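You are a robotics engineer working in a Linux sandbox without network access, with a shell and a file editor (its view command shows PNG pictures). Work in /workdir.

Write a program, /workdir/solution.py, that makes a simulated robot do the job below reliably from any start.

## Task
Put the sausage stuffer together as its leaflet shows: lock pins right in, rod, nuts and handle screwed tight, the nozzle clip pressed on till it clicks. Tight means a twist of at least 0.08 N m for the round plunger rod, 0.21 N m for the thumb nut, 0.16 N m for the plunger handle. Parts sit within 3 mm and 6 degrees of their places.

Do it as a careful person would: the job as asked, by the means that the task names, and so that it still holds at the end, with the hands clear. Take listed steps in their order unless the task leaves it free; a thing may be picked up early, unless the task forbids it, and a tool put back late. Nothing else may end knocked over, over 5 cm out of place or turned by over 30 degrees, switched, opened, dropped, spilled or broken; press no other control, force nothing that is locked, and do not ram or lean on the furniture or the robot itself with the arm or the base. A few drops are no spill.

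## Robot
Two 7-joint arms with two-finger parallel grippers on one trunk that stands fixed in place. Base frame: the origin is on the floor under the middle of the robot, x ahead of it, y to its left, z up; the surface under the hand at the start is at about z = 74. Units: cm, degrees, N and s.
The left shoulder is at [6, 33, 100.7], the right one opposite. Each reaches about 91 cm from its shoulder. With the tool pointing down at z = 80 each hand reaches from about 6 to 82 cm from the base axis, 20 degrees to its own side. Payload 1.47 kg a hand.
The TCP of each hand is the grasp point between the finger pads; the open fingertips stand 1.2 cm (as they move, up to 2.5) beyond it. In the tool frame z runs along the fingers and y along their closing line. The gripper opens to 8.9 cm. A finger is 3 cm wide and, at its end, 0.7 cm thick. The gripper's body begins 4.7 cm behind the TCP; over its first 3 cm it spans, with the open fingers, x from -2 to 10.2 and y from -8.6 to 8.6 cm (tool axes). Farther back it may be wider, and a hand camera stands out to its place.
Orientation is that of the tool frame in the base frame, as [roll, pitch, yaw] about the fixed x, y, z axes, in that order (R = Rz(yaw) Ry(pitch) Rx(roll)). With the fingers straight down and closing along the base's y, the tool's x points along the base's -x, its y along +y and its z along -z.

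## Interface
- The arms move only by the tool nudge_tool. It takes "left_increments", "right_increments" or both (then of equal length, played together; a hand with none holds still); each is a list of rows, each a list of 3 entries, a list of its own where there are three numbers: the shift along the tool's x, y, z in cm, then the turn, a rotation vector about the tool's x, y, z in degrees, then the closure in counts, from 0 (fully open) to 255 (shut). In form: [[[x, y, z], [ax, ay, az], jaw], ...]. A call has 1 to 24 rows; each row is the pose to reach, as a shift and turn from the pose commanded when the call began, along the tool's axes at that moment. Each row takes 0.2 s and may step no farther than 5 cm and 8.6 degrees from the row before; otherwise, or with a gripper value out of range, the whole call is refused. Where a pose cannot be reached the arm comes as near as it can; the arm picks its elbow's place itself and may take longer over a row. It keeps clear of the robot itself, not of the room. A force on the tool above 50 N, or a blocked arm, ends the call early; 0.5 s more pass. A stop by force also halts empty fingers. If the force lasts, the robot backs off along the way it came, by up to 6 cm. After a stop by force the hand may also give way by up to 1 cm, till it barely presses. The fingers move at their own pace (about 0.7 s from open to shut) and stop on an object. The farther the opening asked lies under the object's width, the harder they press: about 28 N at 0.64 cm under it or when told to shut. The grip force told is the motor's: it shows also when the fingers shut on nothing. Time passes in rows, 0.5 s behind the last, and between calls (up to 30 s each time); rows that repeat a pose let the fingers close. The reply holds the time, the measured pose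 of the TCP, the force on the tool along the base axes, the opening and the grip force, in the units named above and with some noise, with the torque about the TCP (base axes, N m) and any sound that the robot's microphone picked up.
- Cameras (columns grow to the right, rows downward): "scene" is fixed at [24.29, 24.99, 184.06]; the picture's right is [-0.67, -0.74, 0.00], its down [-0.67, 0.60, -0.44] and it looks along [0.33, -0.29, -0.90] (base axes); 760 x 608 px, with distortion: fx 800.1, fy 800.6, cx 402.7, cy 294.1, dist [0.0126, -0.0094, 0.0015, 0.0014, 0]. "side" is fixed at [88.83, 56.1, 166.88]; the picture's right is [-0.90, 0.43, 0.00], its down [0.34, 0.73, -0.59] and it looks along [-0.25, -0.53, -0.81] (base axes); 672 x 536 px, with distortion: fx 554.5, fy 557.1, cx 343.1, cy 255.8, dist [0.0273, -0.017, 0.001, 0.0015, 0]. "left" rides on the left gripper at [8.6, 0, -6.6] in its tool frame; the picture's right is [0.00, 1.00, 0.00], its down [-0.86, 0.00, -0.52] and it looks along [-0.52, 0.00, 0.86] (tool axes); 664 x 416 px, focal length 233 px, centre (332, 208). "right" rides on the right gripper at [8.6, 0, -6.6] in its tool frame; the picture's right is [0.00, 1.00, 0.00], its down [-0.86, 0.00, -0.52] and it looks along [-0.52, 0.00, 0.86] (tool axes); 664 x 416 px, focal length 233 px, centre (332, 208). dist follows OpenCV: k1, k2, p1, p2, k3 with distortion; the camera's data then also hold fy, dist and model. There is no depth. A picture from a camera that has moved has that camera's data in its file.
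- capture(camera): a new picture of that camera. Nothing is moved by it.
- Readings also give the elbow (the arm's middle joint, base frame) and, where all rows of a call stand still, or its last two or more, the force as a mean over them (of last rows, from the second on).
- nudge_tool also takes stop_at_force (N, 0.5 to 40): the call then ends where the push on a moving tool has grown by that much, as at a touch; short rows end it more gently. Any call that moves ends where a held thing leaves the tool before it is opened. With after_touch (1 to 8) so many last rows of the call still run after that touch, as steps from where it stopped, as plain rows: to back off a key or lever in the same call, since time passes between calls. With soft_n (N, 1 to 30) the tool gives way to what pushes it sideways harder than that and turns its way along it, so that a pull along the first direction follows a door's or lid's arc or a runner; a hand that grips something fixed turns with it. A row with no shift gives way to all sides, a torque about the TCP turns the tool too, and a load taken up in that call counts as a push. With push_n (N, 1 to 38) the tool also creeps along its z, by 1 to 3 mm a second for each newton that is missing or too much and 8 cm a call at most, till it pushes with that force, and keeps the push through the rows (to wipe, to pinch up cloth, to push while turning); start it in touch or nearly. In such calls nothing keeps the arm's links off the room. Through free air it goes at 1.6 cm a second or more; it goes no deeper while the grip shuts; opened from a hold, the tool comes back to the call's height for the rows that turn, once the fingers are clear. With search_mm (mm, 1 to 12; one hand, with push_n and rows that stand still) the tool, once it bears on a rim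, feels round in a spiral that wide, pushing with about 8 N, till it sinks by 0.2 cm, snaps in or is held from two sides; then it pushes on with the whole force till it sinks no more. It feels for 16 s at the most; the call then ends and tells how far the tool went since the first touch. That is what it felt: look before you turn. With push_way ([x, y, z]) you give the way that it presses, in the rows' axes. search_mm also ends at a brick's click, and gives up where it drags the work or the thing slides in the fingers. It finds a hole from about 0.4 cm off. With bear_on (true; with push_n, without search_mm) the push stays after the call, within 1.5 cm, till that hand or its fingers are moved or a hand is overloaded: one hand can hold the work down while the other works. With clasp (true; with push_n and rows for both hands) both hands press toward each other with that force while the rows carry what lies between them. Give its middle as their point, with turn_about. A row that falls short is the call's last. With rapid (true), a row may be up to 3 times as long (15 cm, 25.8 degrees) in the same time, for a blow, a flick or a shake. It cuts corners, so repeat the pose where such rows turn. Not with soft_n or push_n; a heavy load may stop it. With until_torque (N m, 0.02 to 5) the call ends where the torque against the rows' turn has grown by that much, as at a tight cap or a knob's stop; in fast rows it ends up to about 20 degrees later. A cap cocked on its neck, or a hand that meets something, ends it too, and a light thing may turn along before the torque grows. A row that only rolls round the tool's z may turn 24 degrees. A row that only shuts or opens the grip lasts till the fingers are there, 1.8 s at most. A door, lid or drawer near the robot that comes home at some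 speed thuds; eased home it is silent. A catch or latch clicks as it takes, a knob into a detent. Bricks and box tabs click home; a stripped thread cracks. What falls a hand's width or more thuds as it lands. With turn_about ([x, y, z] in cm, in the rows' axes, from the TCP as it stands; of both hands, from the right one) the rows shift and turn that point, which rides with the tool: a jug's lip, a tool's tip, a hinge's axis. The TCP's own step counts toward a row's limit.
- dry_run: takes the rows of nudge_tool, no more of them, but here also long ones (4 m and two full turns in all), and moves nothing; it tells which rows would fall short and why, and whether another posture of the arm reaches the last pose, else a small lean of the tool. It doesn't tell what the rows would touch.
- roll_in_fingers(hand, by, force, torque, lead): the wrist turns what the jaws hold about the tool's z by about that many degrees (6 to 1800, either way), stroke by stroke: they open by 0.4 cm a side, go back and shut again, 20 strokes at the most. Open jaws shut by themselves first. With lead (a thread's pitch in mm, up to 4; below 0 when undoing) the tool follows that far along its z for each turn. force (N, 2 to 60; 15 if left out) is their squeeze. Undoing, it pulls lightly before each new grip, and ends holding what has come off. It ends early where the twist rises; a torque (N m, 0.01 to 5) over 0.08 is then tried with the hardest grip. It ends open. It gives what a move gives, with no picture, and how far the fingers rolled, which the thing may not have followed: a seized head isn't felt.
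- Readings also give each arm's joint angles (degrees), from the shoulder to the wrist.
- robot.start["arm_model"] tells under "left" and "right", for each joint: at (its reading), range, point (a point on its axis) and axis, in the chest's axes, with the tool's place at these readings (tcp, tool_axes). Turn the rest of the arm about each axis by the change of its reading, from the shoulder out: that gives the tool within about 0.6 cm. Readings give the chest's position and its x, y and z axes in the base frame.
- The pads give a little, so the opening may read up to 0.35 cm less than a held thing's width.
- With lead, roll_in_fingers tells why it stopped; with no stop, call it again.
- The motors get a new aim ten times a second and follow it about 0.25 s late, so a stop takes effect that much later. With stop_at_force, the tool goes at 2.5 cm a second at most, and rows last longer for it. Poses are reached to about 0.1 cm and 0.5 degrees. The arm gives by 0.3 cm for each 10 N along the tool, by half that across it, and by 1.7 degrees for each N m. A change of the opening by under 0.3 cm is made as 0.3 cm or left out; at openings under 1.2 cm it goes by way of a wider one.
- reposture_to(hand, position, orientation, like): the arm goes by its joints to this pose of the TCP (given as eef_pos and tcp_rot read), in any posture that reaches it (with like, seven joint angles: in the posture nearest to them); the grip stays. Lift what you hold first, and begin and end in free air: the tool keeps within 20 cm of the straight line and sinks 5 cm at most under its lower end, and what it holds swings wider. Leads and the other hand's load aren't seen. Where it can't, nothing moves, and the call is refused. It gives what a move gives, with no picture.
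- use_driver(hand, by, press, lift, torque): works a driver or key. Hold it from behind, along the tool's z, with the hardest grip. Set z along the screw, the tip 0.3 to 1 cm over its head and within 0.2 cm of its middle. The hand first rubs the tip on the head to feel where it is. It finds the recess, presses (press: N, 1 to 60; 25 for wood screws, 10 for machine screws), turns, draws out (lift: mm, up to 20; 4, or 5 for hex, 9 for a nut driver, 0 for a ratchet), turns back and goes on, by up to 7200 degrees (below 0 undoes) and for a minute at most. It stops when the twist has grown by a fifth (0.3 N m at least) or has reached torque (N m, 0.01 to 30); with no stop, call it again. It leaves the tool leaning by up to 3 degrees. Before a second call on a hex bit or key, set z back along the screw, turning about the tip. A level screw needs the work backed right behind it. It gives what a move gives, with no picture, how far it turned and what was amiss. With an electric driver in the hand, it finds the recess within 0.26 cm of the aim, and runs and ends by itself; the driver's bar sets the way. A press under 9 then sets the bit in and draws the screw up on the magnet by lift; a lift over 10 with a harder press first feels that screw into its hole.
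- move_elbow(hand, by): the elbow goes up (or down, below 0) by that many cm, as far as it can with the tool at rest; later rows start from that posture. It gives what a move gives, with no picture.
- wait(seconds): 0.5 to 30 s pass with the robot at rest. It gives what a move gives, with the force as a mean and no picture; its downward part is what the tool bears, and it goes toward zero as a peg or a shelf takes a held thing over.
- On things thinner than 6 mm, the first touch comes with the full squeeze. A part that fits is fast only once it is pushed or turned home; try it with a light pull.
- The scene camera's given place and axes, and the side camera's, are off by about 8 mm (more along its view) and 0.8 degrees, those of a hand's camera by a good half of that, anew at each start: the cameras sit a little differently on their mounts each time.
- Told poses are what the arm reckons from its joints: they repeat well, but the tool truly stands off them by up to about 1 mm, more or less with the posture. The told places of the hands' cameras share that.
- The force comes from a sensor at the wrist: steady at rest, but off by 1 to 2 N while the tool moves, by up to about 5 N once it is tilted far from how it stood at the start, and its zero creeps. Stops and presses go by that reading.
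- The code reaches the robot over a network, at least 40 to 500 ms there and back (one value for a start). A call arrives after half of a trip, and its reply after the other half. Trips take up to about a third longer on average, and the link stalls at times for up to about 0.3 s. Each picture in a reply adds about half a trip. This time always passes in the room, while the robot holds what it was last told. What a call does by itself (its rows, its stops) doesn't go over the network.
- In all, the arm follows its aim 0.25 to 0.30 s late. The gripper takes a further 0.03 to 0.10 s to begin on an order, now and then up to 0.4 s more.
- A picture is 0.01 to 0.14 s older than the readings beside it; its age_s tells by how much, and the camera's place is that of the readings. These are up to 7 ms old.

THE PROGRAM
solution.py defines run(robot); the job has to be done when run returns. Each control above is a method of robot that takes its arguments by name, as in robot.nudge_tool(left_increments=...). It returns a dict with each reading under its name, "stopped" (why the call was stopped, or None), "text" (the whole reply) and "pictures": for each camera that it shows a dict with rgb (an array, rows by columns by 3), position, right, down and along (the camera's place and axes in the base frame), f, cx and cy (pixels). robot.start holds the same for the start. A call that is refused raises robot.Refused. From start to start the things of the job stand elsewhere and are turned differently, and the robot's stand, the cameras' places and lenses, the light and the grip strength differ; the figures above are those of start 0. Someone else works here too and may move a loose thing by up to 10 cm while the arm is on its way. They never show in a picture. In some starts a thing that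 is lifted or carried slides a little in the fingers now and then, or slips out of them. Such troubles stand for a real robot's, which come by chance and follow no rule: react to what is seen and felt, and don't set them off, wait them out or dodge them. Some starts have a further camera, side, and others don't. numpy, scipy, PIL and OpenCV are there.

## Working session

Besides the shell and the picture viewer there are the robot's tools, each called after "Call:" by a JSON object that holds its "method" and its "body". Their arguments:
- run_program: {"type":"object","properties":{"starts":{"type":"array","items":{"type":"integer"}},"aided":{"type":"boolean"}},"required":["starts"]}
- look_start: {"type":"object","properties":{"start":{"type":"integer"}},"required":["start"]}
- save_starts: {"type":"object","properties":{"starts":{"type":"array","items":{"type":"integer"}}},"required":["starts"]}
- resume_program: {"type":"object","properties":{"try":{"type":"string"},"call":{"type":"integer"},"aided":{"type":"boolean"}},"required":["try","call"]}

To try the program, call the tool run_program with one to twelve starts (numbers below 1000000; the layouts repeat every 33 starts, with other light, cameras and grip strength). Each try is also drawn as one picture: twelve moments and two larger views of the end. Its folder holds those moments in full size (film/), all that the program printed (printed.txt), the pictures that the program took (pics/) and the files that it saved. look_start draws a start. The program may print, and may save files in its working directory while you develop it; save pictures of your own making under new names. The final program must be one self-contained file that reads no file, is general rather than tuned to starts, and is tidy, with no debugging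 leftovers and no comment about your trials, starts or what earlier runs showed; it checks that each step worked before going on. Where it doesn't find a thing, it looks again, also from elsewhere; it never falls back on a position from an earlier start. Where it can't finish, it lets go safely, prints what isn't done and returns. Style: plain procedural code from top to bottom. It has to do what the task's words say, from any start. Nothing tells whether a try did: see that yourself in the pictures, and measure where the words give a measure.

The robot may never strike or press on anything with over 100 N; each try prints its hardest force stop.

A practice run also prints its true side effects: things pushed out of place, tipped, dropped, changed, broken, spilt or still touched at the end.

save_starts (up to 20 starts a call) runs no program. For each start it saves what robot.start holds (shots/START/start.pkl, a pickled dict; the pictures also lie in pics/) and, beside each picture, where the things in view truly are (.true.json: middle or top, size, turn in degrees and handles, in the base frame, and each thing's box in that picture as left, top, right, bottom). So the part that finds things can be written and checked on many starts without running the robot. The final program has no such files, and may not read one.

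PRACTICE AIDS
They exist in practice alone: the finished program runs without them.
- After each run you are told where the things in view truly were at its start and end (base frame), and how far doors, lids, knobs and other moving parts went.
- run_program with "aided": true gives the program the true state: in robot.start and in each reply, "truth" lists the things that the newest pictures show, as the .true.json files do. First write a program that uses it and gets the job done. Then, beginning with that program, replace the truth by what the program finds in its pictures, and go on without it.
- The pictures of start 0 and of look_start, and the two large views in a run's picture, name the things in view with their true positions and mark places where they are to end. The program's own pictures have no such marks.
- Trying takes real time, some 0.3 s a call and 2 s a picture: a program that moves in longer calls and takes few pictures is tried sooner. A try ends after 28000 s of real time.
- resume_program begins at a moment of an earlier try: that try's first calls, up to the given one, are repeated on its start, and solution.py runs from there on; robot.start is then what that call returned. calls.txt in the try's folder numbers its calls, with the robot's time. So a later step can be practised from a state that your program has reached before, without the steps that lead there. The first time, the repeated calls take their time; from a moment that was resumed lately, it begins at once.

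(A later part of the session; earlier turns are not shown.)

View /workdir/runs/050_start126/film.png

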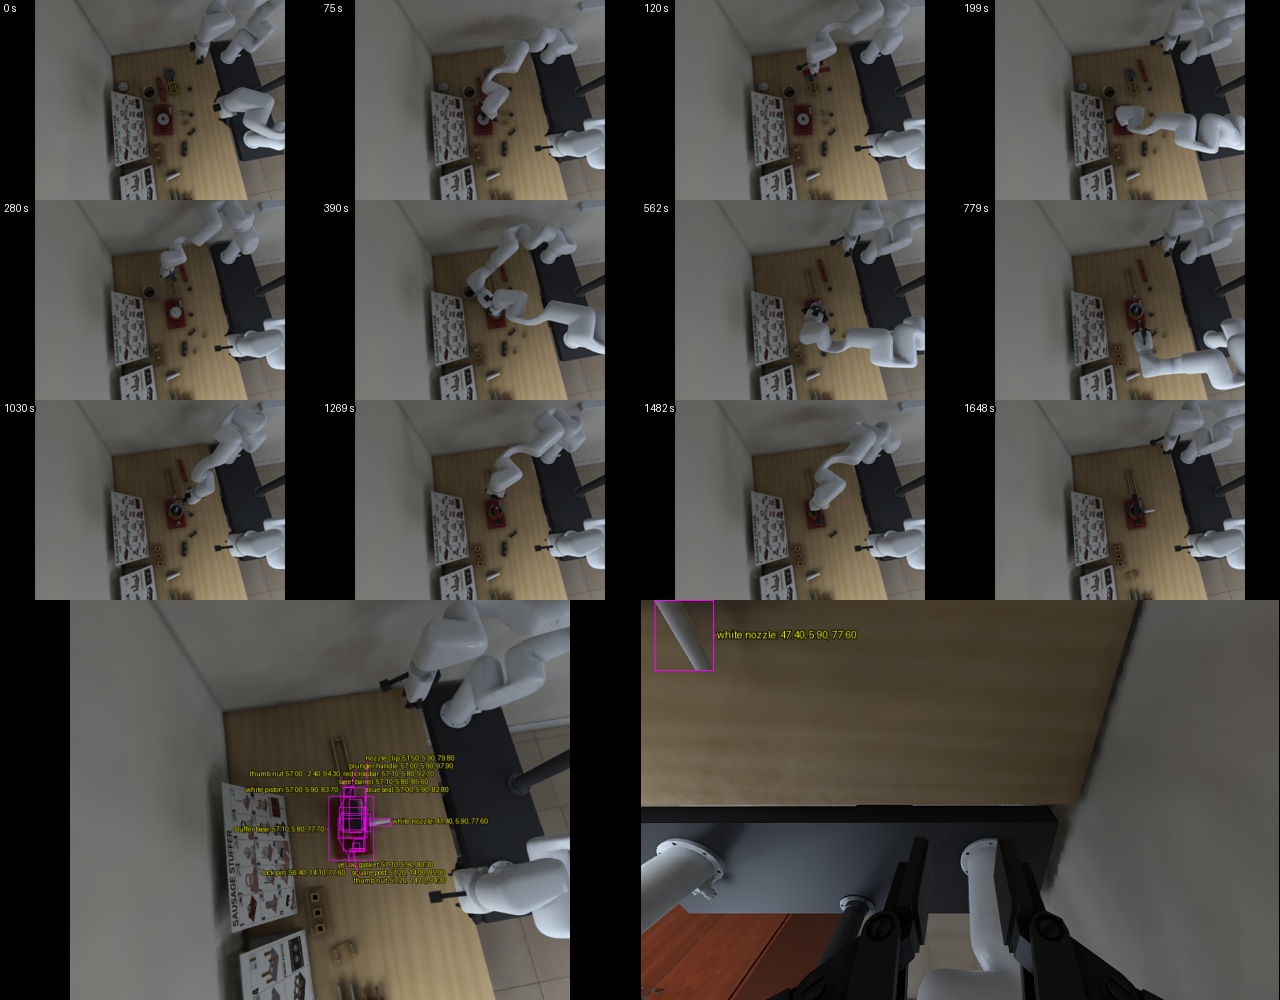

